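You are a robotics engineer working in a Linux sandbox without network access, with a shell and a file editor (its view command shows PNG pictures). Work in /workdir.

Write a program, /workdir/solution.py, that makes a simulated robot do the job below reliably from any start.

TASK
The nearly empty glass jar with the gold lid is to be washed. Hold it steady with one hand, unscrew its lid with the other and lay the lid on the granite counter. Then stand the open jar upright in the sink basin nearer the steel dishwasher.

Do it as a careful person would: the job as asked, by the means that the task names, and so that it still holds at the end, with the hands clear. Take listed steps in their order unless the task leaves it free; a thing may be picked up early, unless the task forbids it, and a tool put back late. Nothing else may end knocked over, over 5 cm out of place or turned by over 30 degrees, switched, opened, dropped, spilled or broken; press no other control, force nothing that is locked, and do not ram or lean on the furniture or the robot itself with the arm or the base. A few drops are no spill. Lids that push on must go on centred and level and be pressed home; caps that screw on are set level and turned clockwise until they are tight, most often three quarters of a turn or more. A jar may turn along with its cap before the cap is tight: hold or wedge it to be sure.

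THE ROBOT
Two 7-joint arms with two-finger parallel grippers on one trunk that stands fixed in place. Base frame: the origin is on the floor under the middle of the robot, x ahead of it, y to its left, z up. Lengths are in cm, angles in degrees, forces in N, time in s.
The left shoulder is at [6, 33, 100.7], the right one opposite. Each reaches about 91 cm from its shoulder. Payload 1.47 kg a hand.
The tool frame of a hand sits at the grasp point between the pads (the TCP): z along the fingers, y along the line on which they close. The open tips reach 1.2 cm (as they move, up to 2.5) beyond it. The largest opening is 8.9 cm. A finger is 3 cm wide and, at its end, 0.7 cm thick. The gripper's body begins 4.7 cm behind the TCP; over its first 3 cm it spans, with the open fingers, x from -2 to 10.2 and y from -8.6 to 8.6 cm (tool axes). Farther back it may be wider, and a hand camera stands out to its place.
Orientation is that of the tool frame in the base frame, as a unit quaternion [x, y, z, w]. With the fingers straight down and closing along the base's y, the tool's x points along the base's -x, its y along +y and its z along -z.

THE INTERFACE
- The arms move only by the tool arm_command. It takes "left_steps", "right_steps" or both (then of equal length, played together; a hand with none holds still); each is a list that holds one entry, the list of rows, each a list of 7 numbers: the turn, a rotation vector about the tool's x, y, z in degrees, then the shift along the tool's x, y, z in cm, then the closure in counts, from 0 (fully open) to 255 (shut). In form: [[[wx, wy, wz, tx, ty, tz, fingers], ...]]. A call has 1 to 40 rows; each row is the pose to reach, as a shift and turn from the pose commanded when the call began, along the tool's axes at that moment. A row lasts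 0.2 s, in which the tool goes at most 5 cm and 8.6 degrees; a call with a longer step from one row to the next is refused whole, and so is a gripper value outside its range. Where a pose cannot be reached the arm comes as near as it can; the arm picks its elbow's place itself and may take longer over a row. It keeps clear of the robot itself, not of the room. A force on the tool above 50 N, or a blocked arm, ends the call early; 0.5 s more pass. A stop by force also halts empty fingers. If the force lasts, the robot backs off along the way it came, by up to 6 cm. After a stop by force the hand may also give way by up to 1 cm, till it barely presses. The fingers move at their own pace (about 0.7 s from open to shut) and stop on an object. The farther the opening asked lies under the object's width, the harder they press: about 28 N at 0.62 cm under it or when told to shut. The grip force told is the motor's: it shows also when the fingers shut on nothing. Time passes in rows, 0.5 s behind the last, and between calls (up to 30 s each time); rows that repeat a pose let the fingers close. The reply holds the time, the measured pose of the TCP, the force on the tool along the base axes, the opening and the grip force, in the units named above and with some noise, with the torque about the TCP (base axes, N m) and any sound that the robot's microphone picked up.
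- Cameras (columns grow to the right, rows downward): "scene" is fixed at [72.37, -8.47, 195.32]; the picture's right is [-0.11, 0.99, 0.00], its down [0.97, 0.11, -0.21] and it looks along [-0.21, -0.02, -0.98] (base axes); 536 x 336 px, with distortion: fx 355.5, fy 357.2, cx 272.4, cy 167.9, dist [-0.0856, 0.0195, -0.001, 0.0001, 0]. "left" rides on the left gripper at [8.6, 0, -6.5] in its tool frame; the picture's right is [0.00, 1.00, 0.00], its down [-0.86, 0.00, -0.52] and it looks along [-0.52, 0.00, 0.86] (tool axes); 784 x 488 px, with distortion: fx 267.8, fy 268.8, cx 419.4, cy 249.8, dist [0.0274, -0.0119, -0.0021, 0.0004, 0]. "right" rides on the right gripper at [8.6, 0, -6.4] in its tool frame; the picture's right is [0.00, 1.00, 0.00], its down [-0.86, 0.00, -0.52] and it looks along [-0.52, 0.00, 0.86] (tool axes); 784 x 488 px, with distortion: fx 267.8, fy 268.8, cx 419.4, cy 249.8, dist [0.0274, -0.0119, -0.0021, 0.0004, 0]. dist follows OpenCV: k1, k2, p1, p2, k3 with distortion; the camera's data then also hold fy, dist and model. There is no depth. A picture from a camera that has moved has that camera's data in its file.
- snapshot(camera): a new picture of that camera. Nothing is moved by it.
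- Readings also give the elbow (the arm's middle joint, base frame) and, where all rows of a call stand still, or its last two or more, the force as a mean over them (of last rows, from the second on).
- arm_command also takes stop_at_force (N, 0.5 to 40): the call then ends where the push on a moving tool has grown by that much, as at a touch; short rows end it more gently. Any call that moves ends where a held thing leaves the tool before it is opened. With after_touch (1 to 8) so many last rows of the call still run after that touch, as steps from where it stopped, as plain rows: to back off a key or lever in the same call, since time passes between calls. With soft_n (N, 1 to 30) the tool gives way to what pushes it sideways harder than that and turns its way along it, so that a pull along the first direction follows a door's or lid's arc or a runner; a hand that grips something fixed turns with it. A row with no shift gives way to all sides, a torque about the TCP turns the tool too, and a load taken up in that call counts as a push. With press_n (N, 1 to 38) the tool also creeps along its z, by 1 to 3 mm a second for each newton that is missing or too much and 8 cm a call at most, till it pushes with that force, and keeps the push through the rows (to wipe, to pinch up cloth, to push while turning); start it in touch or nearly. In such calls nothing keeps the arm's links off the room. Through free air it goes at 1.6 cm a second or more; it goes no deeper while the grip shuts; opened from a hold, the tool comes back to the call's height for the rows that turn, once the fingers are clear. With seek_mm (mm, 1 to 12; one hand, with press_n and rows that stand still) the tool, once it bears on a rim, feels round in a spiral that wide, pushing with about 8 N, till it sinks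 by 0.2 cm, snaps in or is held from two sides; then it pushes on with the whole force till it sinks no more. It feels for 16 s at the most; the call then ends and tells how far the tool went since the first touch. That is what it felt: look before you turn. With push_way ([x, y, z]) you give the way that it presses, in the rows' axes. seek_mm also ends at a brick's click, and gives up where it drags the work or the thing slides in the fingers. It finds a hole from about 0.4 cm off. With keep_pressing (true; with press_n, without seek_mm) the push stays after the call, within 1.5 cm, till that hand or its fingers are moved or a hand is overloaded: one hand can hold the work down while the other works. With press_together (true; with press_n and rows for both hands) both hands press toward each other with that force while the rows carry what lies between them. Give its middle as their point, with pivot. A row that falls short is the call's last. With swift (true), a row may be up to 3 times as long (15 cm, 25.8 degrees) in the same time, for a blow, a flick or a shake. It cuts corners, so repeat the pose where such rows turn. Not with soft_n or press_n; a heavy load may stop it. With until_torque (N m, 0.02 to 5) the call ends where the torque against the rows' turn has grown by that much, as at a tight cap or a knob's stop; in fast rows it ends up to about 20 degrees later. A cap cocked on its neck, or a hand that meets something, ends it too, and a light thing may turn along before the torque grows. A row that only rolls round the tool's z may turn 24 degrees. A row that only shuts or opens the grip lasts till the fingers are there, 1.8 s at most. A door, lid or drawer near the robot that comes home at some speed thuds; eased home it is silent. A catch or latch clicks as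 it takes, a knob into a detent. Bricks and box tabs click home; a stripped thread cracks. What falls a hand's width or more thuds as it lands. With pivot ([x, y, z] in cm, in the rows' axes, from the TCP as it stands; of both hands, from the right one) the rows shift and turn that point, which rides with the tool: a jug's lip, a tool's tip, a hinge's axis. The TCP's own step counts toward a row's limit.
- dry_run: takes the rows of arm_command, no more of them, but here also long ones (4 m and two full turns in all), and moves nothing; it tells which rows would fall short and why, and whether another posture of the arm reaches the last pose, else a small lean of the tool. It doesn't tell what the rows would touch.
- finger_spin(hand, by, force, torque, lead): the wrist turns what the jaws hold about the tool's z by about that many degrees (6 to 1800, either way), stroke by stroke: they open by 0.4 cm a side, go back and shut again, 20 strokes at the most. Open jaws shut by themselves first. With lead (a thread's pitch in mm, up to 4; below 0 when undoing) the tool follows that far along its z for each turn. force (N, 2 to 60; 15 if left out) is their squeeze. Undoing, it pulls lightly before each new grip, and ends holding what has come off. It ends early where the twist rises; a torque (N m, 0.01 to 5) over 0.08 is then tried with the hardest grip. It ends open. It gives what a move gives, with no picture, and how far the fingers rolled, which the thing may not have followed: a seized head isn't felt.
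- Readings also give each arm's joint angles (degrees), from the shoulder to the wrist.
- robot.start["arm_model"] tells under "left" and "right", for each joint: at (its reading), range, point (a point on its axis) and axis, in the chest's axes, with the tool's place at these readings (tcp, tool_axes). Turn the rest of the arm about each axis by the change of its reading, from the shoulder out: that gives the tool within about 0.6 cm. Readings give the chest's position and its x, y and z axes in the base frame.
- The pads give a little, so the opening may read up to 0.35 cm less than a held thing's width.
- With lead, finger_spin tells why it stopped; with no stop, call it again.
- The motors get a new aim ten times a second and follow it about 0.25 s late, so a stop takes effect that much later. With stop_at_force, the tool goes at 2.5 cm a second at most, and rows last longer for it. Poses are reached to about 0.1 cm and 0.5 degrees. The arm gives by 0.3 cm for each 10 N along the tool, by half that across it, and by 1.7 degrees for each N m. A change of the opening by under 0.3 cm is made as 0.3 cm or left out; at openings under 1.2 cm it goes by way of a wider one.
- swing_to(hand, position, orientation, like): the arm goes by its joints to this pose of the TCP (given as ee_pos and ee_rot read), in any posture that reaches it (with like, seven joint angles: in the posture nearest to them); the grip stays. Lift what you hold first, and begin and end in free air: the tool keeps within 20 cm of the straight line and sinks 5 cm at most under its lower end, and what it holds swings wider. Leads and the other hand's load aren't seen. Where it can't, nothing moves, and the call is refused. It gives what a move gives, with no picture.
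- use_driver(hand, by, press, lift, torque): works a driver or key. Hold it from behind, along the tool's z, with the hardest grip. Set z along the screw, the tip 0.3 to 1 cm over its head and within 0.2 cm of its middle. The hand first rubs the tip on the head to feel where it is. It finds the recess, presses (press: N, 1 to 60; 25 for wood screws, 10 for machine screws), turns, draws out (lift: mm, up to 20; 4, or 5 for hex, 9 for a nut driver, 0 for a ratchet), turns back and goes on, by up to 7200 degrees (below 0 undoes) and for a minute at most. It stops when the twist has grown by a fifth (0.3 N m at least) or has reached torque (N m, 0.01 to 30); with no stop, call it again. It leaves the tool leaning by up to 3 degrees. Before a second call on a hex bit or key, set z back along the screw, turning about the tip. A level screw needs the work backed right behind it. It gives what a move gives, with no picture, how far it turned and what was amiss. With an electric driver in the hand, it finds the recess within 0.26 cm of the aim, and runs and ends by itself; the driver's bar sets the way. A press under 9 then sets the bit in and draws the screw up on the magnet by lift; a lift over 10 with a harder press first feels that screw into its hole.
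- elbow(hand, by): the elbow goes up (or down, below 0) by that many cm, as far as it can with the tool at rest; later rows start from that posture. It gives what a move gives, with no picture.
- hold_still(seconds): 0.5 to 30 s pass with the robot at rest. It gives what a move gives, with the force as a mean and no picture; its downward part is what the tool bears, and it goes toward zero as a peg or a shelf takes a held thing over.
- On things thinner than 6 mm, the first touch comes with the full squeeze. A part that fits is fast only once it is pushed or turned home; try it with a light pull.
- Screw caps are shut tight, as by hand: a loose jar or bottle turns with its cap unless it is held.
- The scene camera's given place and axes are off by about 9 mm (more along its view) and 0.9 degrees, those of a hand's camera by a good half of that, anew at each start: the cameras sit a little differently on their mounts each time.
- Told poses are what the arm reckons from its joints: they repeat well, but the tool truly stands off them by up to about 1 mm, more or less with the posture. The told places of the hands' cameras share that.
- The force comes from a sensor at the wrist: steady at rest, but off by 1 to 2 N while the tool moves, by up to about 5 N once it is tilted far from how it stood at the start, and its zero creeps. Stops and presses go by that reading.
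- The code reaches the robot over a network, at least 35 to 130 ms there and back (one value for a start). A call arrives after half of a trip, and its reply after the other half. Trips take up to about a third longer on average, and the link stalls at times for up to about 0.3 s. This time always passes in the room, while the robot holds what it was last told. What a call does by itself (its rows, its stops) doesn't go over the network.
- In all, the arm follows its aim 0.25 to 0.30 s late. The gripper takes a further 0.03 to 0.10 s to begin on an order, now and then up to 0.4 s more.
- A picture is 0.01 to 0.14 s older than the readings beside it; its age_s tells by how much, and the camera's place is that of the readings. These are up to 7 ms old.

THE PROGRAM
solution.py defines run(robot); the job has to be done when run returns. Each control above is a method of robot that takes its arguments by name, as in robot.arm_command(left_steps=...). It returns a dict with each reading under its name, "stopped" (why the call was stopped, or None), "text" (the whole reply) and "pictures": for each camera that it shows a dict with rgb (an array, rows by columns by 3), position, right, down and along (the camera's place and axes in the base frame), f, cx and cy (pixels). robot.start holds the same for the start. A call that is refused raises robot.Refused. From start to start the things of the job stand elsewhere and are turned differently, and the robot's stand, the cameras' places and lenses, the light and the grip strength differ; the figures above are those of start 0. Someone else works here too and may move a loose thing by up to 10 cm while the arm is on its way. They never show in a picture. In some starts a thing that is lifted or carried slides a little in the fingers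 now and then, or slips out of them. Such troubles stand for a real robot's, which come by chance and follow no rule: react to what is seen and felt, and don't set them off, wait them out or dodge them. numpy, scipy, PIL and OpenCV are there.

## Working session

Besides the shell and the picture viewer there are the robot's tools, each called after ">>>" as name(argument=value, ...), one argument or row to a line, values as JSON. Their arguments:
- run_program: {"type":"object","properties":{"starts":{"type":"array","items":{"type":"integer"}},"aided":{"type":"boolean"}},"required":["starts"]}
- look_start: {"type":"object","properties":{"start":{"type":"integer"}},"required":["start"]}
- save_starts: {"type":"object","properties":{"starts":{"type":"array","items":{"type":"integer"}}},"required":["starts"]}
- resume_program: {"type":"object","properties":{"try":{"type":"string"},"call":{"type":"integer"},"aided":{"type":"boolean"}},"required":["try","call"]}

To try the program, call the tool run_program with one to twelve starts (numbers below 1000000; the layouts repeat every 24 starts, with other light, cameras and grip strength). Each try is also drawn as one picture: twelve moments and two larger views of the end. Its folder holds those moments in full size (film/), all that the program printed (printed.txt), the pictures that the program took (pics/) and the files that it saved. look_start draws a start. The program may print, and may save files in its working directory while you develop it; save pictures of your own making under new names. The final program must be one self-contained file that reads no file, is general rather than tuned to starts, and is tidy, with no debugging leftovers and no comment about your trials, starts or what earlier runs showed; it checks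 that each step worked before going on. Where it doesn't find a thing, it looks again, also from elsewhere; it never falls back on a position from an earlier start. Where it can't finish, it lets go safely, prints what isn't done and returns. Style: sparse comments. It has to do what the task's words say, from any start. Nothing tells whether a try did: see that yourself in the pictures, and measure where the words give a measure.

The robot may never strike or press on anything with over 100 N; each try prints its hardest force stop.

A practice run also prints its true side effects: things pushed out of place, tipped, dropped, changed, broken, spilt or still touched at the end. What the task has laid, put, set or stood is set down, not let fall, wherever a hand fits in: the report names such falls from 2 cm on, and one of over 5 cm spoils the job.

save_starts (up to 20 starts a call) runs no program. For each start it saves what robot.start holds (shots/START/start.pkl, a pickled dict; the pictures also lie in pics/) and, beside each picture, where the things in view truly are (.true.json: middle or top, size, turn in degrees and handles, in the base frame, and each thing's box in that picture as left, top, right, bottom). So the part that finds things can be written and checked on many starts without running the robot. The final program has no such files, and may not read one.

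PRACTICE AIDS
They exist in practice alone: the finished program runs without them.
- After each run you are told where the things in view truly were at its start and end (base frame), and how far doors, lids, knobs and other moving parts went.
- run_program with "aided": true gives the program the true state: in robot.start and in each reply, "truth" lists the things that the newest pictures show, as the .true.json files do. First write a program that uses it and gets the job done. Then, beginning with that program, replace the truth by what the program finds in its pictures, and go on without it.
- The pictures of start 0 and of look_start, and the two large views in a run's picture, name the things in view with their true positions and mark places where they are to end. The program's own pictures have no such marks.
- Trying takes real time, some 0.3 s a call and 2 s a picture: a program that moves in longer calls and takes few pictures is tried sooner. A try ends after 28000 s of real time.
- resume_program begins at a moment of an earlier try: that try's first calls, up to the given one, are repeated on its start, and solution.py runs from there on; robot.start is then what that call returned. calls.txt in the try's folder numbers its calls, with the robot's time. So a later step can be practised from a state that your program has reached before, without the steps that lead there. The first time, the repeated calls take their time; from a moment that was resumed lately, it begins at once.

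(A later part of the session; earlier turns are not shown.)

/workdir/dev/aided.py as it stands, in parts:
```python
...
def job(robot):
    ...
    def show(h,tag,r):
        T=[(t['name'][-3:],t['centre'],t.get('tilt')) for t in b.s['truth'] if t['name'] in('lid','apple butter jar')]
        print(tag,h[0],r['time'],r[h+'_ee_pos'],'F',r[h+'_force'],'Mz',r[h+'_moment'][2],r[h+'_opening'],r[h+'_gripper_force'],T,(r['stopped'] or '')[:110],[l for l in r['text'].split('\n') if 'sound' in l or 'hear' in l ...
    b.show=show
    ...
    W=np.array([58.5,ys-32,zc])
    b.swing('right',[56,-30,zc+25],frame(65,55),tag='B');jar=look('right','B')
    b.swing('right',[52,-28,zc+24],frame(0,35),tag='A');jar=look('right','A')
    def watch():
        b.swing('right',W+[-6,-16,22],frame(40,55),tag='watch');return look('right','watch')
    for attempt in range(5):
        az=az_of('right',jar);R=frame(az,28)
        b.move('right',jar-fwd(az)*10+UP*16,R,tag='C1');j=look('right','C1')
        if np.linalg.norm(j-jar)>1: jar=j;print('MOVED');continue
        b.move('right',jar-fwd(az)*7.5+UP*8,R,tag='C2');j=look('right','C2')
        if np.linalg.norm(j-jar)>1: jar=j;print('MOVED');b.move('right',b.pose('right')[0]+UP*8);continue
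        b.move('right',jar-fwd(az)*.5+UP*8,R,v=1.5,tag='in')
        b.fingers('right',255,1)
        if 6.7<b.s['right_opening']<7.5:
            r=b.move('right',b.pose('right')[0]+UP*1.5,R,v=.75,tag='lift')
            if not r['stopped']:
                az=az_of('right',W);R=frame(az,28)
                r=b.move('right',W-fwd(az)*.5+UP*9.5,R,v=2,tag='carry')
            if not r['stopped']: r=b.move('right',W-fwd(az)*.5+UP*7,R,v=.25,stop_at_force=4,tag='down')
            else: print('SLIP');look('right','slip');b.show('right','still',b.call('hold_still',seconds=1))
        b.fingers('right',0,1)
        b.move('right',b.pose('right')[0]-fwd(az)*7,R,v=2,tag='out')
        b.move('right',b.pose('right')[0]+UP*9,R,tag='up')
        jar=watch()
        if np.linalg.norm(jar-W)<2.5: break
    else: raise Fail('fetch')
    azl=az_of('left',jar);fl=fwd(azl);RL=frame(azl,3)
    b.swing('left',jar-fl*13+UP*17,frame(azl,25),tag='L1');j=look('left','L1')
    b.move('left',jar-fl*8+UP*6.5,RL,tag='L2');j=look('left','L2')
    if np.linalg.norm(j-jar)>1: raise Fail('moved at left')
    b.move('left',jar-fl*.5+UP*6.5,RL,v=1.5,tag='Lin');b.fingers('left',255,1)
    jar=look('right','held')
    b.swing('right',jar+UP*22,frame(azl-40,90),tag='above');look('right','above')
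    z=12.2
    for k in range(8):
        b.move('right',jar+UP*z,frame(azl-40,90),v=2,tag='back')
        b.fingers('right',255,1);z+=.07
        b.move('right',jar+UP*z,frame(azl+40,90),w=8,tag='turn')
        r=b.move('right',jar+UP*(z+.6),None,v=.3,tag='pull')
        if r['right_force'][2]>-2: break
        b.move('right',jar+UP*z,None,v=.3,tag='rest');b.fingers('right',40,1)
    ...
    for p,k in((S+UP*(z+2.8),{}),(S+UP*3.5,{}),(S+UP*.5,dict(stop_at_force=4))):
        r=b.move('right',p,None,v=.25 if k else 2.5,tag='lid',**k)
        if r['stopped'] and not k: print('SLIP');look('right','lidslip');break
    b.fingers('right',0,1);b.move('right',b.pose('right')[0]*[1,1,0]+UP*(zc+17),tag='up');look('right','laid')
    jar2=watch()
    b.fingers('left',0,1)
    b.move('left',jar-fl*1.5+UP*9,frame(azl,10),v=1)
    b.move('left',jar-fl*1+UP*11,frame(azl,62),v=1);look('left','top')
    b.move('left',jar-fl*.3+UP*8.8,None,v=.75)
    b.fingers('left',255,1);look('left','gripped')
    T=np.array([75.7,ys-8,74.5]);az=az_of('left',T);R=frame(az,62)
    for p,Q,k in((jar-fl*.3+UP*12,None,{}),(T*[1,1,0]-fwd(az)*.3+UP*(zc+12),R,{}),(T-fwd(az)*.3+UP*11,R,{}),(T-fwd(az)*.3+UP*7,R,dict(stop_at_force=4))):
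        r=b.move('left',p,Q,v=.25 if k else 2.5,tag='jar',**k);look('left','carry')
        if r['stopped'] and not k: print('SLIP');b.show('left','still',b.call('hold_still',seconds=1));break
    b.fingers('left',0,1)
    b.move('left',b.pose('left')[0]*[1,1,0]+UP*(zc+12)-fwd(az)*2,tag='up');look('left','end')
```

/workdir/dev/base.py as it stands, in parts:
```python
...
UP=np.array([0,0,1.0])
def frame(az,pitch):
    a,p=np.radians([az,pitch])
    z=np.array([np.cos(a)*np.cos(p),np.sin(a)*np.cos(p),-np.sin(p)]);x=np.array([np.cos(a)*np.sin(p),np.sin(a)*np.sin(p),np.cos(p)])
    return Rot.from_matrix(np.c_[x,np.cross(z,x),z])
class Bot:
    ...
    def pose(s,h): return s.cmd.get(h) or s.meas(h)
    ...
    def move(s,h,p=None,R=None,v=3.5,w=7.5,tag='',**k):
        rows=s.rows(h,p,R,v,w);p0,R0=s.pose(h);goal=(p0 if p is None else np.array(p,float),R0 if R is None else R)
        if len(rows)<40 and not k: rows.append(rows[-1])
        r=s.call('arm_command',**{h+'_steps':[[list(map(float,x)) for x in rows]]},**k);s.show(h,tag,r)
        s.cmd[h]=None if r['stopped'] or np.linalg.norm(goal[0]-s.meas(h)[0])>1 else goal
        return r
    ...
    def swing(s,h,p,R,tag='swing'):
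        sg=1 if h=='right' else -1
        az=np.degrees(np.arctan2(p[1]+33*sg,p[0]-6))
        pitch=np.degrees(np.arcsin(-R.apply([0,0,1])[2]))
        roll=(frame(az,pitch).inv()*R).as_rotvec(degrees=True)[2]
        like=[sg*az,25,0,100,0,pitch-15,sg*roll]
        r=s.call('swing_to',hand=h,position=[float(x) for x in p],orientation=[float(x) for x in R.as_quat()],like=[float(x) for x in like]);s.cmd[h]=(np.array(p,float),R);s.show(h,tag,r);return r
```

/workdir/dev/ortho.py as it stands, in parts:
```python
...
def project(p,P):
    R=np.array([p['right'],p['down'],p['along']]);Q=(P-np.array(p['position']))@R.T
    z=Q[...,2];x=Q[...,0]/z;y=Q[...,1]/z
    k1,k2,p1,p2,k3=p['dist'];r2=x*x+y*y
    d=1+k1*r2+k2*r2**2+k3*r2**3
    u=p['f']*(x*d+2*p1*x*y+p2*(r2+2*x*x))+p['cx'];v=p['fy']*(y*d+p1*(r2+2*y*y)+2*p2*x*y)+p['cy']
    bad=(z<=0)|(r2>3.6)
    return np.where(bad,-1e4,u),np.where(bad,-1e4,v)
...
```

```bash
cd /workdir; python3 - <<'E'
s=open('dev/aided.py').read()
s=s.replace("        print(tag,h[0],r['time']","        print(tag,h[0],r['time']").replace("if 'sound' in l or 'hear' in l or 'short' in l])","if 'sound' in l or 'hear' in l or 'short' in l or 'thud' in l],r[h+'_joint angles'],r[h+'_elbow'],file=OUT,flush=True)")
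s=s.replace("LOG=[]","LOG=[];OUT=open('trace.txt','w')")
s=s.replace("b.swing('right',W+[-6,-16,22],frame(40,55),tag='watch')","b.move('right',W+[-2,-16,21],frame(25,60),tag='watch')")
s=s.replace("b.swing('right',jar+UP*22,frame(azl-40,90),tag='above')","b.move('right',jar+UP*22,frame(azl-40,90),tag='above')")
s=s.replace("b.swing('left',jar-fl*13+UP*17,frame(azl,25),tag='L1')","b.swing('left',jar-fl*20+UP*26,frame(azl,40),tag='L0');b.move('left',jar-fl*11+UP*15,frame(azl,25),tag='L1')")
s=s.replace("b.move('left',jar-fl*.3+UP*8.8,None,v=.75)","b.move('left',jar-fl*.3+UP*8.0,None,v=.75)")
s=s.replace("print('SLIP')","print('SLIP',r['time'])").replace("print('MOVED')","print('MOVED',b.s['time'],j)")
open('dev/aided.py','w').write(s)
E
cat dev/base.py dev/aided.py > solution.py
```

```text
(no output)
```

>>> run_program(
  starts=[3,4,6,7,8,9,10,11],
  aided=true,
)

```text
start 3: the program ran to its end; ended at 115 s after 78 calls; force stops 0; side effects: none; picture: runs/013_start3/film.png
truly, at the start (base frame, cm): apple butter jar middle [69.9, -35.9, 97.1], turned 38.0 degrees; disposer sink top [81.7, 12.5, 74.5], turned 0.0 degrees; lid middle [69.9, -35.9, 102.4], turned 38.0 degrees
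truly, at the end (base frame, cm): apple butter jar middle [76.0, 4.3, 80.1], turned 83.0 degrees; disposer sink top [81.7, 12.5, 74.5], turned 0.0 degrees; lid middle [64.6, -33.5, 92.2], turned 19.0 degrees; yellow rag middle [72.4, 32.4, 91.5], its own corners [[64.3, 29.6, 88.4], [79.8, 29.4, 88.1], [80.4, 35.3, 89.6], [64.8, 35.6, 89.4]], 47% lying open; loofah scrubber middle [84.0, 32.6, 93.8]; squeezed lemon half middle [104.7, -6.8, 94.3], turned -50.0 degrees; faucet spout middle [102.4, 31.5, 100.8], turned to 33.0 degrees (shut -45.0, open 45.0); disposer plate middle [81.7, 12.5, 61.5], turned to 0.0 degrees (shut 0.0, open 360.0); paper towel roll middle [110.3, -19.2, 106.7], turned 0.0 degrees
truly, parts that move: dishwasher cycle button slides from 0 (shut) to 2 (open) mm: -0 at the start, -0 to -0 on the way, -0 at the end; faucet spout turns from -45 (shut) to 45 (open) degrees: 33 at the start, 33 to 33 on the way, 33 at the end; disposer plate turns from 0 (shut) to 360 (open) degrees: 0 at the start, 0 to 0 on the way, 0 at the end

start 4: the program ran to its end; ended at 79 s after 60 calls; force stops 1, the hardest at 50 N; side effects: none; picture: runs/013_start4/film.png
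truly, at the start (base frame, cm): apple butter jar middle [67.5, -25.0, 97.1], turned 40.0 degrees; disposer sink top [81.7, 12.5, 74.5], turned 0.0 degrees; lid middle [67.5, -25.0, 102.4], turned 40.0 degrees
truly, at the end (base frame, cm): apple butter jar middle [56.4, -17.8, 97.1], turned 49.0 degrees; disposer sink top [81.7, 12.5, 74.5], turned 0.0 degrees; lid middle [56.4, -17.8, 102.6], turned -154.0 degrees
SLIP 60.2
SLIP 74.7

start 6: the program ran to its end; ended at 122 s after 78 calls; force stops 0; side effects: none; picture: runs/013_start6/film.png
truly, at the start (base frame, cm): apple butter jar middle [74.6, -31.9, 97.1], turned -66.0 degrees; disposer sink top [81.7, 12.5, 74.5], turned 0.0 degrees
truly, at the end (base frame, cm): apple butter jar middle [75.6, 4.5, 80.1], turned -30.0 degrees; disposer sink top [81.7, 12.5, 74.5], turned 0.0 degrees; lid middle [64.4, -33.5, 92.2], turned -92.0 degrees; yellow rag middle [72.4, 32.4, 91.5], its own corners [[64.3, 29.6, 88.4], [79.8, 29.4, 88.1], [80.4, 35.3, 89.6], [64.8, 35.6, 89.4]], 47% lying open; loofah scrubber middle [84.0, 32.6, 93.8]; squeezed lemon half middle [104.7, -6.8, 94.3], turned -50.0 degrees; hand soap bottle middle [109.0, 0.5, 100.4], turned -62.0 degrees; hand soap pump middle [108.7, 1.1, 110.7], slid to -0.0 (shut 0.0, open 1.3); faucet spout middle [102.4, 31.5, 100.8], turned to 33.0 degrees (shut -45.0, open 45.0); faucet lever middle [103.3, 32.5, 106.3], turned to -0.0 degrees (shut 0.0, open 28.0); disposer plate middle [81.7, 12.5, 61.5], turned to 0.0 degrees (shut 0.0, open 360.0); paper towel roll middle [110.3, -19.2, 106.7], turned 0.0 degrees; dish foam bottle middle [118.2, 5.3, 102.7], turned -50.0 degrees
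truly, parts that move: dishwasher cycle button slides from 0 (shut) to 2 (open) mm: -0 at the start, -0 to -0 on the way, -0 at the end; hand soap pump slides from 0 (shut) to 13 (open) mm: -0 at the start, -0 to -0 on the way, -0 at the end; faucet spout turns from -45 (shut) to 45 (open) degrees: 33 at the start, 33 to 33 on the way, 33 at the end; faucet lever turns from 0 (shut) to 28 (open) degrees: -0 at the start, -0 to -0 on the way, -0 at the end; disposer plate turns from 0 (shut) to 360 (open) degrees: 0 at the start, 0 to 0 on the way, 0 at the end; dish foam pump slides from 0 (shut) to 11 (open) mm: -0 at the start, -0 to -0 on the way, -0 at the end

start 7: the program ran to its end; ended at 113 s after 78 calls; force stops 0; side effects: none; picture: runs/013_start7/film.png
truly, at the start (base frame, cm): apple butter jar middle [60.7, -21.9, 97.1], turned 42.0 degrees; disposer sink top [81.7, 17.5, 74.5], turned 0.0 degrees; lid middle [60.7, -21.9, 102.4], turned 42.0 degrees
truly, at the end (base frame, cm): apple butter jar middle [75.8, 9.4, 80.1], turned 74.0 degrees; disposer sink top [81.7, 17.5, 74.5], turned 0.0 degrees; lid middle [64.6, -28.5, 92.2], turned 10.0 degrees; yellow rag middle [72.4, 37.4, 91.5], its own corners [[64.3, 34.6, 88.4], [79.8, 34.4, 88.1], [80.4, 40.3, 89.6], [64.8, 40.6, 89.4]], 47% lying open; loofah scrubber middle [84.0, 37.6, 93.8]; faucet spout middle [102.4, 36.5, 100.8], turned to 33.0 degrees (shut -45.0, open 45.0); faucet lever middle [103.3, 37.5, 106.3], turned to -0.0 degrees (shut 0.0, open 28.0); disposer plate middle [81.7, 17.5, 61.5], turned to 0.0 degrees (shut 0.0, open 360.0)
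truly, parts that move: faucet spout turns from -45 (shut) to 45 (open) degrees: 33 at the start, 33 to 33 on the way, 33 at the end; faucet lever turns from 0 (shut) to 28 (open) degrees: -0 at the start, -0 to -0 on the way, -0 at the end; disposer plate turns from 0 (shut) to 360 (open) degrees: 0 at the start, 0 to 0 on the way, 0 at the end

start 8: the program ran to its end; ended at 115 s after 78 calls; force stops 0; side effects: none; picture: runs/013_start8/film.png
truly, at the start (base frame, cm): apple butter jar middle [69.9, -38.4, 97.1], turned -121.0 degrees; disposer sink top [81.7, 17.5, 74.5], turned 0.0 degrees
truly, at the end (base frame, cm): apple butter jar middle [77.1, 7.1, 80.1], turned -77.0 degrees; disposer sink top [81.7, 17.5, 74.5], turned 0.0 degrees; lid middle [64.6, -28.4, 92.2], turned -133.0 degrees; yellow rag middle [72.4, 37.4, 91.5], its own corners [[64.3, 34.6, 88.4], [79.8, 34.4, 88.1], [80.4, 40.3, 89.6], [64.8, 40.6, 89.4]], 47% lying open; loofah scrubber middle [84.0, 37.6, 93.8]; squeezed lemon half middle [104.7, -1.8, 94.3], turned -50.0 degrees; hand soap bottle middle [109.0, 5.5, 100.4], turned -62.0 degrees; hand soap pump middle [108.7, 6.1, 110.7], slid to -0.0 (shut 0.0, open 1.3); faucet spout middle [102.4, 36.5, 100.8], turned to 33.0 degrees (shut -45.0, open 45.0); faucet lever middle [103.3, 37.5, 106.3], turned to -0.0 degrees (shut 0.0, open 28.0); disposer plate middle [81.7, 17.5, 61.5], turned to 0.0 degrees (shut 0.0, open 360.0); paper towel roll middle [110.3, -14.2, 106.7], turned 0.0 degrees; dish foam bottle middle [118.2, 10.3, 102.7], turned -50.0 degrees
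truly, parts that move: dishwasher cycle button slides from 0 (shut) to 2 (open) mm: -0 at the start, -0 to -0 on the way, -0 at the end; dishwasher start button slides from 0 (shut) to 2 (open) mm: -0 at the start, -0 to -0 on the way, -0 at the end; hand soap pump slides from 0 (shut) to 13 (open) mm: -0 at the start, -0 to -0 on the way, -0 at the end; faucet spout turns from -45 (shut) to 45 (open) degrees: 33 at the start, 33 to 33 on the way, 33 at the end; faucet lever turns from 0 (shut) to 28 (open) degrees: -0 at the start, -0 to -0 on the way, -0 at the end; disposer plate turns from 0 (shut) to 360 (open) degrees: 0 at the start, 0 to 0 on the way, 0 at the end; dish foam pump slides from 0 (shut) to 11 (open) mm: -0 at the start, -0 to -0 on the way, -0 at the end

start 9: the program ran to its end; ended at 117 s after 78 calls; force stops 0; side effects: none; picture: runs/013_start9/film.png
truly, at the start (base frame, cm): apple butter jar middle [70.6, -20.9, 97.1], turned -27.0 degrees; disposer sink top [81.7, 12.5, 74.5], turned 0.0 degrees; lid middle [70.6, -20.9, 102.4], turned -27.0 degrees
truly, at the end (base frame, cm): apple butter jar middle [75.8, 4.5, 80.1], turned -2.0 degrees; disposer sink top [81.7, 12.5, 74.5], turned 0.0 degrees; lid middle [64.4, -33.5, 92.2], turned -65.0 degrees; yellow rag middle [72.4, 32.4, 91.5], its own corners [[64.3, 29.6, 88.4], [79.8, 29.4, 88.1], [80.4, 35.3, 89.6], [64.8, 35.6, 89.4]], 47% lying open; loofah scrubber middle [84.0, 32.6, 93.8]; faucet spout middle [102.4, 31.5, 100.8], turned to 33.0 degrees (shut -45.0, open 45.0); faucet lever middle [103.3, 32.5, 106.3], turned to -0.0 degrees (shut 0.0, open 28.0); disposer plate middle [81.7, 12.5, 61.5], turned to 0.0 degrees (shut 0.0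, open 360.0)
truly, parts that move: faucet spout turns from -45 (shut) to 45 (open) degrees: 33 at the start, 33 to 33 on the way, 33 at the end; faucet lever turns from 0 (shut) to 28 (open) degrees: -0 at the start, -0 to -0 on the way, -0 at the end; disposer plate turns from 0 (shut) to 360 (open) degrees: 0 at the start, 0 to 0 on the way, 0 at the end

start 10: the program ran to its end; ended at 120 s after 78 calls; force stops 0; side effects: none; picture: runs/013_start10/film.png
truly, at the start (base frame, cm): apple butter jar middle [72.3, -24.7, 97.1], turned 22.0 degrees; disposer sink top [81.7, 17.5, 74.5], turned 0.0 degrees; lid middle [72.3, -24.7, 102.4], turned 22.0 degrees
truly, at the end (base frame, cm): apple butter jar middle [75.8, 9.6, 80.1], turned 57.0 degrees; disposer sink top [81.7, 17.5, 74.5], turned 0.0 degrees; lid middle [64.5, -28.5, 92.2], turned -6.0 degrees; yellow rag middle [72.4, 37.4, 91.5], its own corners [[64.3, 34.6, 88.4], [79.8, 34.4, 88.1], [80.4, 40.3, 89.6], [64.8, 40.6, 89.4]], 47% lying open; loofah scrubber middle [84.0, 37.6, 93.8]; hand soap bottle middle [109.0, 5.5, 100.4], turned -62.0 degrees; hand soap pump middle [108.7, 6.1, 110.7], slid to -0.0 (shut 0.0, open 1.3); faucet spout middle [102.4, 36.5, 100.8], turned to 33.0 degrees (shut -45.0, open 45.0); faucet lever middle [103.3, 37.5, 106.3], turned to -0.0 degrees (shut 0.0, open 28.0); disposer plate middle [81.7, 17.5, 61.5], turned to 0.0 degrees (shut 0.0, open 360.0)
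truly, parts that move: hand soap pump slides from 0 (shut) to 13 (open) mm: -0 at the start, -0 to -0 on the way, -0 at the end; faucet spout turns from -45 (shut) to 45 (open) degrees: 33 at the start, 33 to 33 on the way, 33 at the end; faucet lever turns from 0 (shut) to 28 (open) degrees: -0 at the start, -0 to -0 on the way, -0 at the end; disposer plate turns from 0 (shut) to 360 (open) degrees: 0 at the start, 0 to 0 on the way, 0 at the end

start 11: the program ran to its end; ended at 111 s after 73 calls; force stops 0; side effects: none; picture: runs/013_start11/film.png
truly, at the start (base frame, cm): apple butter jar middle [82.5, -14.0, 97.1], turned -159.0 degrees; disposer sink top [81.7, 17.5, 74.5], turned 0.0 degrees
truly, at the end (base frame, cm): apple butter jar middle [58.6, -14.5, 97.1], turned -147.0 degrees; disposer sink top [81.7, 17.5, 74.5], turned 0.0 degrees; lid middle [64.5, -28.7, 92.2], turned 173.0 degrees
SLIP 107.3
```

```bash
cd /workdir; cat > dev/tr.sh <<'E'
#!/bin/bash
sed "s/'//g; s/, /,/g; s/\[\] \[[^]]*\] \[[^]]*\]$//; s/the force on the tool changed.*got//; s/; the commanded pose.*//" $1 | cut -c1-${2:-190}
E
chmod +x dev/tr.sh; echo 4; dev/tr.sh runs/013_start4/trace.txt | sed -n 5,28p; echo 11; dev/tr.sh runs/013_start11/trace.txt | tail -8;  echo 8; dev/tr.sh runs/013_start8/trace.txt | tail -8
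```

```text
4
in r 9.8 [67.03,-25.03,99.53] F [-0.2,-0.1,-1.2] Mz 0.01 8.88 0.1 [(jar,[67.5,-25.0,97.1],0),(lid,[67.5,-25.0,102.4],0)]  
grip r 11.3 [67.02,-25.05,99.54] F [-0.1,-0.2,1.3] Mz 0.02 7.16 28.1 [(jar,[67.5,-25.0,97.1],0),(lid,[67.5,-25.0,102.4],0)]  
lift r 12.7 [67.0,-25.06,100.99] F [0.0,0.0,-3.0] Mz 0.01 7.16 28.2 [(jar,[67.5,-25.0,98.6],0),(lid,[67.5,-25.0,103.8],0)]  
carry r 14.7 [58.0,-19.71,100.97] F [-0.3,0.0,-3.0] Mz -0.02 7.16 27.4 [(jar,[58.5,-19.6,98.5],0),(lid,[58.5,-19.6,103.8],0)]  
down r 17.1 [58.0,-19.63,99.55] F [-0.1,-0.4,-1.0] Mz 0.03 7.16 28.6 [(jar,[58.5,-19.5,97.2],0),(lid,[58.5,-19.5,102.4],0)] stopped in row 9 (right hand): the force on the tool changed by as
grip r 18.1 [58.0,-19.63,99.55] F [0.0,-0.3,-1.0] Mz 0.03 8.88 0.0 [(jar,[58.5,-19.5,97.1],0),(lid,[58.5,-19.5,102.4],0)]  
out r 19.6 [51.21,-21.43,99.59] F [0.1,0.0,-1.3] Mz 0.0 8.88 0.1 [(jar,[58.5,-19.5,97.1],0),(lid,[58.5,-19.5,102.4],0)]  
up r 21.0 [51.26,-21.45,108.55] F [-0.2,-0.1,-1.1] Mz 0.01 8.88 0.0 [(jar,[58.5,-19.5,97.1],0),(lid,[58.5,-19.5,102.4],0)]  
watch r 22.8 [56.64,-35.55,112.56] F [0.0,0.0,-0.5] Mz 0.0 8.88 0.0 [(jar,[58.5,-19.5,97.1],0),(lid,[58.5,-19.5,102.4],0)]  
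L0 l 26.4 [44.34,-5.39,117.5] F [0.6,0.7,-0.1] Mz -0.13 8.88 0.1 [(jar,[58.5,-19.5,97.1],0),(lid,[58.5,-19.5,102.4],0)]  
L1 l 28.2 [50.7,-11.7,106.51] F [0.6,0.7,-0.4] Mz -0.13 8.88 0.1 [(jar,[58.5,-19.5,97.1],0),(lid,[58.5,-19.5,102.4],0)]  
L2 l 29.7 [52.82,-13.84,97.98] F [0.6,1.2,-0.2] Mz -0.19 8.88 0.0 [(jar,[58.5,-19.5,97.1],0),(lid,[58.5,-19.5,102.4],0)]  
Lin l 31.5 [58.15,-19.11,97.96] F [0.9,1.2,-0.5] Mz -0.22 8.88 0.0 [(jar,[58.5,-19.5,97.1],0),(lid,[58.5,-19.5,102.4],0)]  
grip l 33.2 [58.12,-19.12,97.99] F [0.7,1.2,-0.6] Mz -0.22 7.16 27.9 [(jar,[58.6,-19.5,97.2],0),(lid,[58.6,-19.5,102.4],0)]  
above r 37.3 [58.62,-19.51,113.49] F [-0.1,-0.2,0.0] Mz 0.0 8.88 0.1 [(jar,[58.6,-19.5,97.2],0),(lid,[58.6,-19.5,102.4],0)]  
back r 39.2 [58.6,-19.47,103.71] F [-0.1,-0.1,0.3] Mz 0.01 8.88 0.1 [(jar,[58.6,-19.5,97.2],0),(lid,[58.6,-19.5,102.4],0)]  
grip r 40.9 [58.61,-19.48,103.73] F [0.1,0.0,0.2] Mz 0.0 6.05 27.8 [(jar,[58.6,-19.5,97.2],0),(lid,[58.6,-19.5,102.4],0)]  
turn r 43.9 [58.61,-19.44,103.81] F [1.8,1.1,0.2] Mz -0.03 6.05 27.6 [(jar,[58.5,-19.5,97.2],0),(lid,[58.5,-19.5,102.5],0)]  
pull r 45.3 [58.65,-19.45,104.09] F [2.6,1.4,-4.6] Mz -0.01 6.05 27.5 [(jar,[58.5,-19.5,97.4],0),(lid,[58.5,-19.5,102.7],0)]  
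rest r 46.7 [58.64,-19.46,103.81] F [2.8,1.8,-0.6] Mz -0.02 6.05 27.2 [(jar,[58.5,-19.5,97.2],0),(lid,[58.5,-19.6,102.5],0)]  
grip r 47.7 [58.67,-19.49,103.79] F [0.1,-0.1,0.2] Mz 0.0 7.48 0.0 [(jar,[58.7,-19.4,97.2],0),(lid,[58.7,-19.4,102.5],0)]  
back r 50.6 [58.66,-19.5,103.73] F [-0.1,0.3,0.3] Mz 0.0 7.48 0.0 [(jar,[58.6,-19.5,97.2],0),(lid,[58.6,-19.5,102.5],0)]  
grip r 52.5 [58.63,-19.51,103.76] F [0.0,0.1,0.2] Mz -0.01 6.08 27.9 [(jar,[58.6,-19.5,97.2],0),(lid,[58.6,-19.5,102.5],0)]  
turn r 55.7 [58.65,-19.46,103.83] F [1.7,2.2,0.4] Mz -0.05 6.08 27.8 [(jar,[58.5,-19.5,97.2],0),(lid,[58.5,-19.6,102.6],0)]  
11
 l 100.0 [57.53,-13.61,100.46] F [0.1,-0.3,-0.1] Mz 0.05 8.87 0.1 [(jar,[58.7,-14.6,97.1],0),(lid,[64.5,-28.7,92.2],0)]  
 l 102.2 [57.93,-13.87,102.54] F [-0.1,-0.3,-0.2] Mz 0.02 8.87 0.0 [(jar,[58.7,-14.6,97.1],0),(lid,[64.5,-28.7,92.2],0)]  
 l 104.1 [58.5,-14.43,99.44] F [-0.2,-0.5,0.1] Mz 0.04 8.87 0.0 [(jar,[58.7,-14.6,97.1],0),(lid,[64.5,-28.7,92.2],0)]  
grip l 105.9 [58.46,-14.41,99.49] F [-0.1,-0.2,-0.1] Mz 0.02 7.07 27.9 [(jar,[58.7,-14.6,97.1],0),(lid,[64.5,-28.7,92.2],0)]  
jar l 107.3 [58.43,-14.34,103.52] F [0.0,-0.1,0.7] Mz 0.02 5.6 27.9 [(jar,[58.6,-14.5,97.2],0),(lid,[64.5,-28.7,92.2],0)] stopped in row 3 (left hand): the held thing left the tool
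still l 109.0 [58.42,-14.33,103.52] F [0.0,-0.2,0.1] Mz 0.02 5.6 27.7 [(jar,[58.6,-14.5,97.2],0),(lid,[64.5,-28.7,92.2],0)]  
grip l 110.2 [58.42,-14.33,103.51] F [-0.1,-0.5,0.0] Mz 0.02 8.87 0.1 [(jar,[58.6,-14.5,97.1],0),(lid,[64.5,-28.7,92.2],0)]  
up l 111.2 [56.51,-13.69,103.46] F [-0.1,-0.2,-0.1] Mz 0.02 8.87 0.0 [(jar,[58.6,-14.5,97.1],0),(lid,[64.5,-28.7,92.2],0)]  
8
 l 101.8 [58.24,-14.32,99.51] F [-0.7,1.0,0.7] Mz -0.03 8.88 0.0 [(jar,[58.5,-14.5,97.1],0),(lid,[64.6,-28.4,92.2],0)]  
grip l 103.3 [58.25,-14.31,99.52] F [-0.5,1.1,0.7] Mz -0.03 7.04 27.9 [(jar,[58.5,-14.5,97.1],0),(lid,[64.6,-28.4,92.2],0)]  
jar l 104.7 [58.27,-14.36,103.47] F [-0.4,1.1,-1.6] Mz -0.05 6.96 25.3 [(jar,[58.5,-14.6,101.1],0),(lid,[64.6,-28.4,92.2],0)]  
jar l 108.1 [75.51,9.61,103.34] F [-0.1,0.7,1.0] Mz -0.04 5.64 27.7 [(jar,[77.0,8.3,97.1],11),(lid,[64.6,-28.4,92.2],0)]  
jar l 110.6 [75.74,9.27,86.79] F [-1.2,-0.3,11.7] Mz -0.07 5.6 27.8 [(jar,[77.1,8.0,80.5],9),(lid,[64.6,-28.4,92.2],0)]  
jar l 111.9 [75.8,9.21,86.78] F [-0.9,0.7,1.5] Mz -0.06 5.6 26.9 [(jar,[77.1,8.0,80.5],9),(lid,[64.6,-28.4,92.2],0)] stopped in row 3 (left hand): the force on the tool changed by as much as
grip l 113.2 [75.8,9.22,86.78] F [-0.1,0.9,1.0] Mz -0.06 8.84 0.0 [(jar,[77.1,7.1,80.1],0),(lid,[64.6,-28.4,92.2],0)]  
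up l 115.0 [73.86,9.88,103.44] F [-0.1,0.8,1.0] Mz -0.06 8.84 0.0 [(jar,[77.1,7.1,80.1],0),(lid,[64.6,-28.4,92.2],0)]  
```

```bash
cd /workdir; dev/tr.sh runs/013_start4/trace.txt 230 | sed -n 29,45p; for s in 3 4 6 7 8 9 10 11; do echo -n "$s: "; grep "^pull" runs/013_start$s/trace.txt | sed 's/.*F \[[^,]*,[^,]*, \([^]]*\)\].*/\1/' | tr '\n' ' '; grep "^carry\|^jar" runs/013_start$s/trace.txt | sed "s/.*Mz [^ ]* \([^ ]*\) \([^ ]*\) .*'jar', \[[^,]*,[^,]*, \([^]]*\)\], \([0-9]*\)).*/| \1 \2 z\3 t\4/" | tr '\n' ' '; echo; done
```

```text
pull r 57.4 [58.57,-19.44,104.45] F [-0.2,2.8,-0.2] Mz -0.01 6.08 28.0 [(jar,[58.6,-19.5,97.2],0),(lid,[58.6,-19.5,102.6],0)]  
off r 58.8 [58.59,-19.45,105.94] F [0.9,1.6,-17.5] Mz 0.0 6.08 27.8 [(jar,[58.7,-19.6,98.7],1),(lid,[58.6,-19.6,104.1],1)]  
lid r 60.2 [60.28,-22.54,106.78] F [0.7,-2.0,0.8] Mz 0.0 0.0 22.5 [(jar,[58.0,-20.4,98.0],32),(lid,[60.0,-22.5,102.6],32)] stopped in row 4 (left hand): the force on the tool passed its limit at 50 N (the readings are from after t
grip r 61.8 [60.15,-22.14,106.3] F [-0.2,-0.2,0.0] Mz 0.0 8.88 0.0 [(jar,[58.0,-20.5,98.2],32),(lid,[60.0,-22.5,102.8],32)]  
up r 62.8 [60.12,-22.15,108.49] F [-0.2,-0.1,0.0] Mz 0.0 8.88 0.0 [(jar,[58.0,-20.5,98.2],32),(lid,[60.0,-22.6,102.8],32)]  
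watch r 65.0 [56.49,-35.53,112.41] F [-0.1,0.0,-0.3] Mz -0.01 8.88 0.0 [(jar,[58.0,-20.5,98.2],32),(lid,[60.0,-22.6,102.8],32)]  
grip l 66.1 [57.84,-20.42,98.77] F [0.5,1.4,0.3] Mz -0.2 8.88 0.1 [(jar,[57.3,-19.8,97.7],20),(lid,[58.7,-21.0,102.8],20)]  
 l 67.5 [57.32,-19.63,101.25] F [0.2,1.6,1.3] Mz -0.18 8.88 0.0 [(jar,[56.1,-18.6,97.3],3),(lid,[56.3,-18.7,102.7],3)]  
 l 69.7 [57.87,-18.86,102.48] F [0.9,0.6,-0.5] Mz -0.08 8.88 0.1 [(jar,[55.8,-18.4,97.1],0),(lid,[55.8,-18.4,102.6],0)]  
 l 71.5 [58.25,-19.46,100.13] F [-1.3,1.6,6.6] Mz -0.13 8.88 0.0 [(jar,[55.8,-18.4,97.2],0),(lid,[55.9,-18.5,102.6],0)]  
grip l 73.2 [58.24,-19.52,100.15] F [-0.2,-0.6,6.3] Mz -0.02 6.64 27.4 [(jar,[56.6,-17.8,97.1],0),(lid,[56.6,-17.8,102.6],0)]  
jar l 74.7 [58.39,-19.38,103.61] F [0.5,-0.2,1.6] Mz -0.07 5.59 27.7 [(jar,[56.5,-17.6,97.2],2),(lid,[56.6,-17.5,102.6],2)] stopped in row 3 (left hand): the held thing left the tool
still l 76.3 [58.35,-19.4,103.6] F [0.8,0.3,0.0] Mz -0.08 5.59 27.6 [(jar,[56.5,-17.6,97.2],2),(lid,[56.5,-17.5,102.6],2)]  
grip l 77.5 [58.35,-19.4,103.6] F [0.9,0.6,-0.5] Mz -0.08 8.83 0.0 [(jar,[56.4,-17.8,97.1],0),(lid,[56.4,-17.8,102.6],0)]  
up l 78.5 [56.53,-18.57,103.54] F [0.9,0.7,-0.4] Mz -0.08 8.83 0.0 [(jar,[56.4,-17.8,97.1],0),(lid,[56.4,-17.8,102.6],0)]  
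3: -6.6 -4.7 -5.8 -0.4 | 6.95 25.6 z98.6 t0 | 7.0 28.3 z101.2 t0 | 6.92 26.6 z100.0 t4 | 6.92 27.0 z82.1 t4 | 6.92 27.3 z80.3 t3 
4: -4.6 -0.2 | 7.16 27.4 z98.5 t0 | 5.59 27.7 z97.2 t2 
6: -5.8 -5.0 -6.3 -0.1 | 7.13 27.6 z98.6 t0 | 7.13 28.4 z101.2 t0 | 7.13 27.8 z101.1 t0 | 7.13 27.9 z83.1 t0 | 7.13 27.6 z80.2 t0 
7: -6.2 -5.9 -6.2 0.2 | 7.15 27.7 z98.6 t0 | 7.15 28.3 z101.2 t0 | 7.15 27.7 z101.1 t0 | 7.15 27.7 z83.2 t0 | 7.15 27.6 z80.2 t0 
8: -6.3 -5.5 -6.4 -0.1 | 7.08 26.2 z98.5 t0 | 6.96 25.3 z101.1 t0 | 5.64 27.7 z97.1 t11 | 5.6 27.8 z80.5 t9 | 5.6 26.9 z80.5 t9 
9: -6.5 -6.1 -5.8 -0.2 | 7.09 27.7 z98.6 t0 | 7.09 28.2 z101.1 t0 | 7.09 28.0 z101.1 t0 | 7.09 27.7 z83.1 t0 | 7.09 27.3 z80.2 t0 
10: -6.5 -7.4 -7.4 -0.3 | 6.92 27.7 z98.7 t0 | 6.97 27.6 z101.1 t0 | 6.97 28.1 z101.1 t0 | 6.97 27.6 z83.1 t0 | 6.97 27.9 z80.2 t0 
11: -5.6 -6.0 -5.5 0.0 | 7.13 27.7 z98.7 t0 | 5.6 27.9 z97.2 t0 
```

```bash
cd /workdir; cat > dev/data.py <<'E'
import json,glob,os,cv2,numpy as np,pickle
def load(run):
    log=json.load(open(run+'/log.json'));out=[]
    files=sorted(glob.glob(run+'/pics/*.png'));st=[f for f in files if os.path.basename(f).startswith('000')];rest=[f for f in files if f not in st]
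    def pic(f):
        p=json.load(open(f[:-4]+'.json'));p={k:(np.array(v) if isinstance(v,list) else v) for k,v in p.items()};p['rgb']=cv2.imread(f)[:,:,::-1].copy();return p
    def T(t): return {x['name']:x for x in t}
    for f in st: out.append(dict(tag='start',cam=f[:-4].split('_')[-1],truth=T(log[0]['truth']),pic=pic(f),file=f))
    for l,f in zip(log[1:],rest):
        p=pic(f);assert np.allclose(p['position'],l['pos'],atol=.02),(f,l['tag'])
        out.append(dict(tag=l['tag'],cam=l['cam'],truth=T(l['truth']),pic=p,file=f))
    return out
def lid_of(d):
    T=d['truth']
    if 'lid' in T: return np.array(T['lid']['centre'])+[0,0,.72]
    return np.array(T['apple butter jar']['centre'])+[0,0,6.0]
E
cat > dev/crops.py <<'E'
import sys;sys.path.insert(0,'dev')
from data import *;from ortho import project
rows=[]
for run in sorted(glob.glob('runs/01[23]_*')):
    if run.endswith('012_start11'): continue
    D=load(run);row=[]
    for tag,cam in [('start','scene'),('start','right'),('B','right'),('A','right'),('C1','right'),('C2','right'),('watch','right'),('L1','left'),('L2','left'),('held','right'),('above','right'),('laid','right')]:
        d=[d for d in D if d['tag']==tag and d['cam']==cam][0];c=lid_of(d);p=d['pic']
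        u,v=project(p,c);r=p['f']*6.5/((c-p['position'])@p['along'])
        M=np.array([[2*r/120,0,u-r],[0,2*r/120,v-r]]);row.append(cv2.warpAffine(p['rgb'],M,(120,120),flags=cv2.WARP_INVERSE_MAP|cv2.INTER_CUBIC)[:,:,::-1])
    rows.append(np.hstack(row));print(run,[ (d['pic']['f'],d['pic']['rgb'].shape[:2]) for d in D[:3]])
cv2.imwrite('dev/m.png',np.vstack(rows))
E
python3 dev/crops.py | head -5
```

```text
runs/012_start1 [(267.8, (488, 784)), (267.8, (488, 784)), (400.7, (336, 536))]
runs/012_start12 [(267.8, (488, 784)), (267.8, (488, 784)), (334.1, (336, 536))]
runs/012_start2 [(267.8, (488, 784)), (267.8, (488, 784)), (403.7, (336, 536))]
runs/012_start21 [(267.8, (488, 784)), (267.8, (488, 784)), (414.8, (336, 536))]
runs/012_start5 [(267.8, (488, 784)), (267.8, (488, 784)), (414.8, (336, 536))]
```

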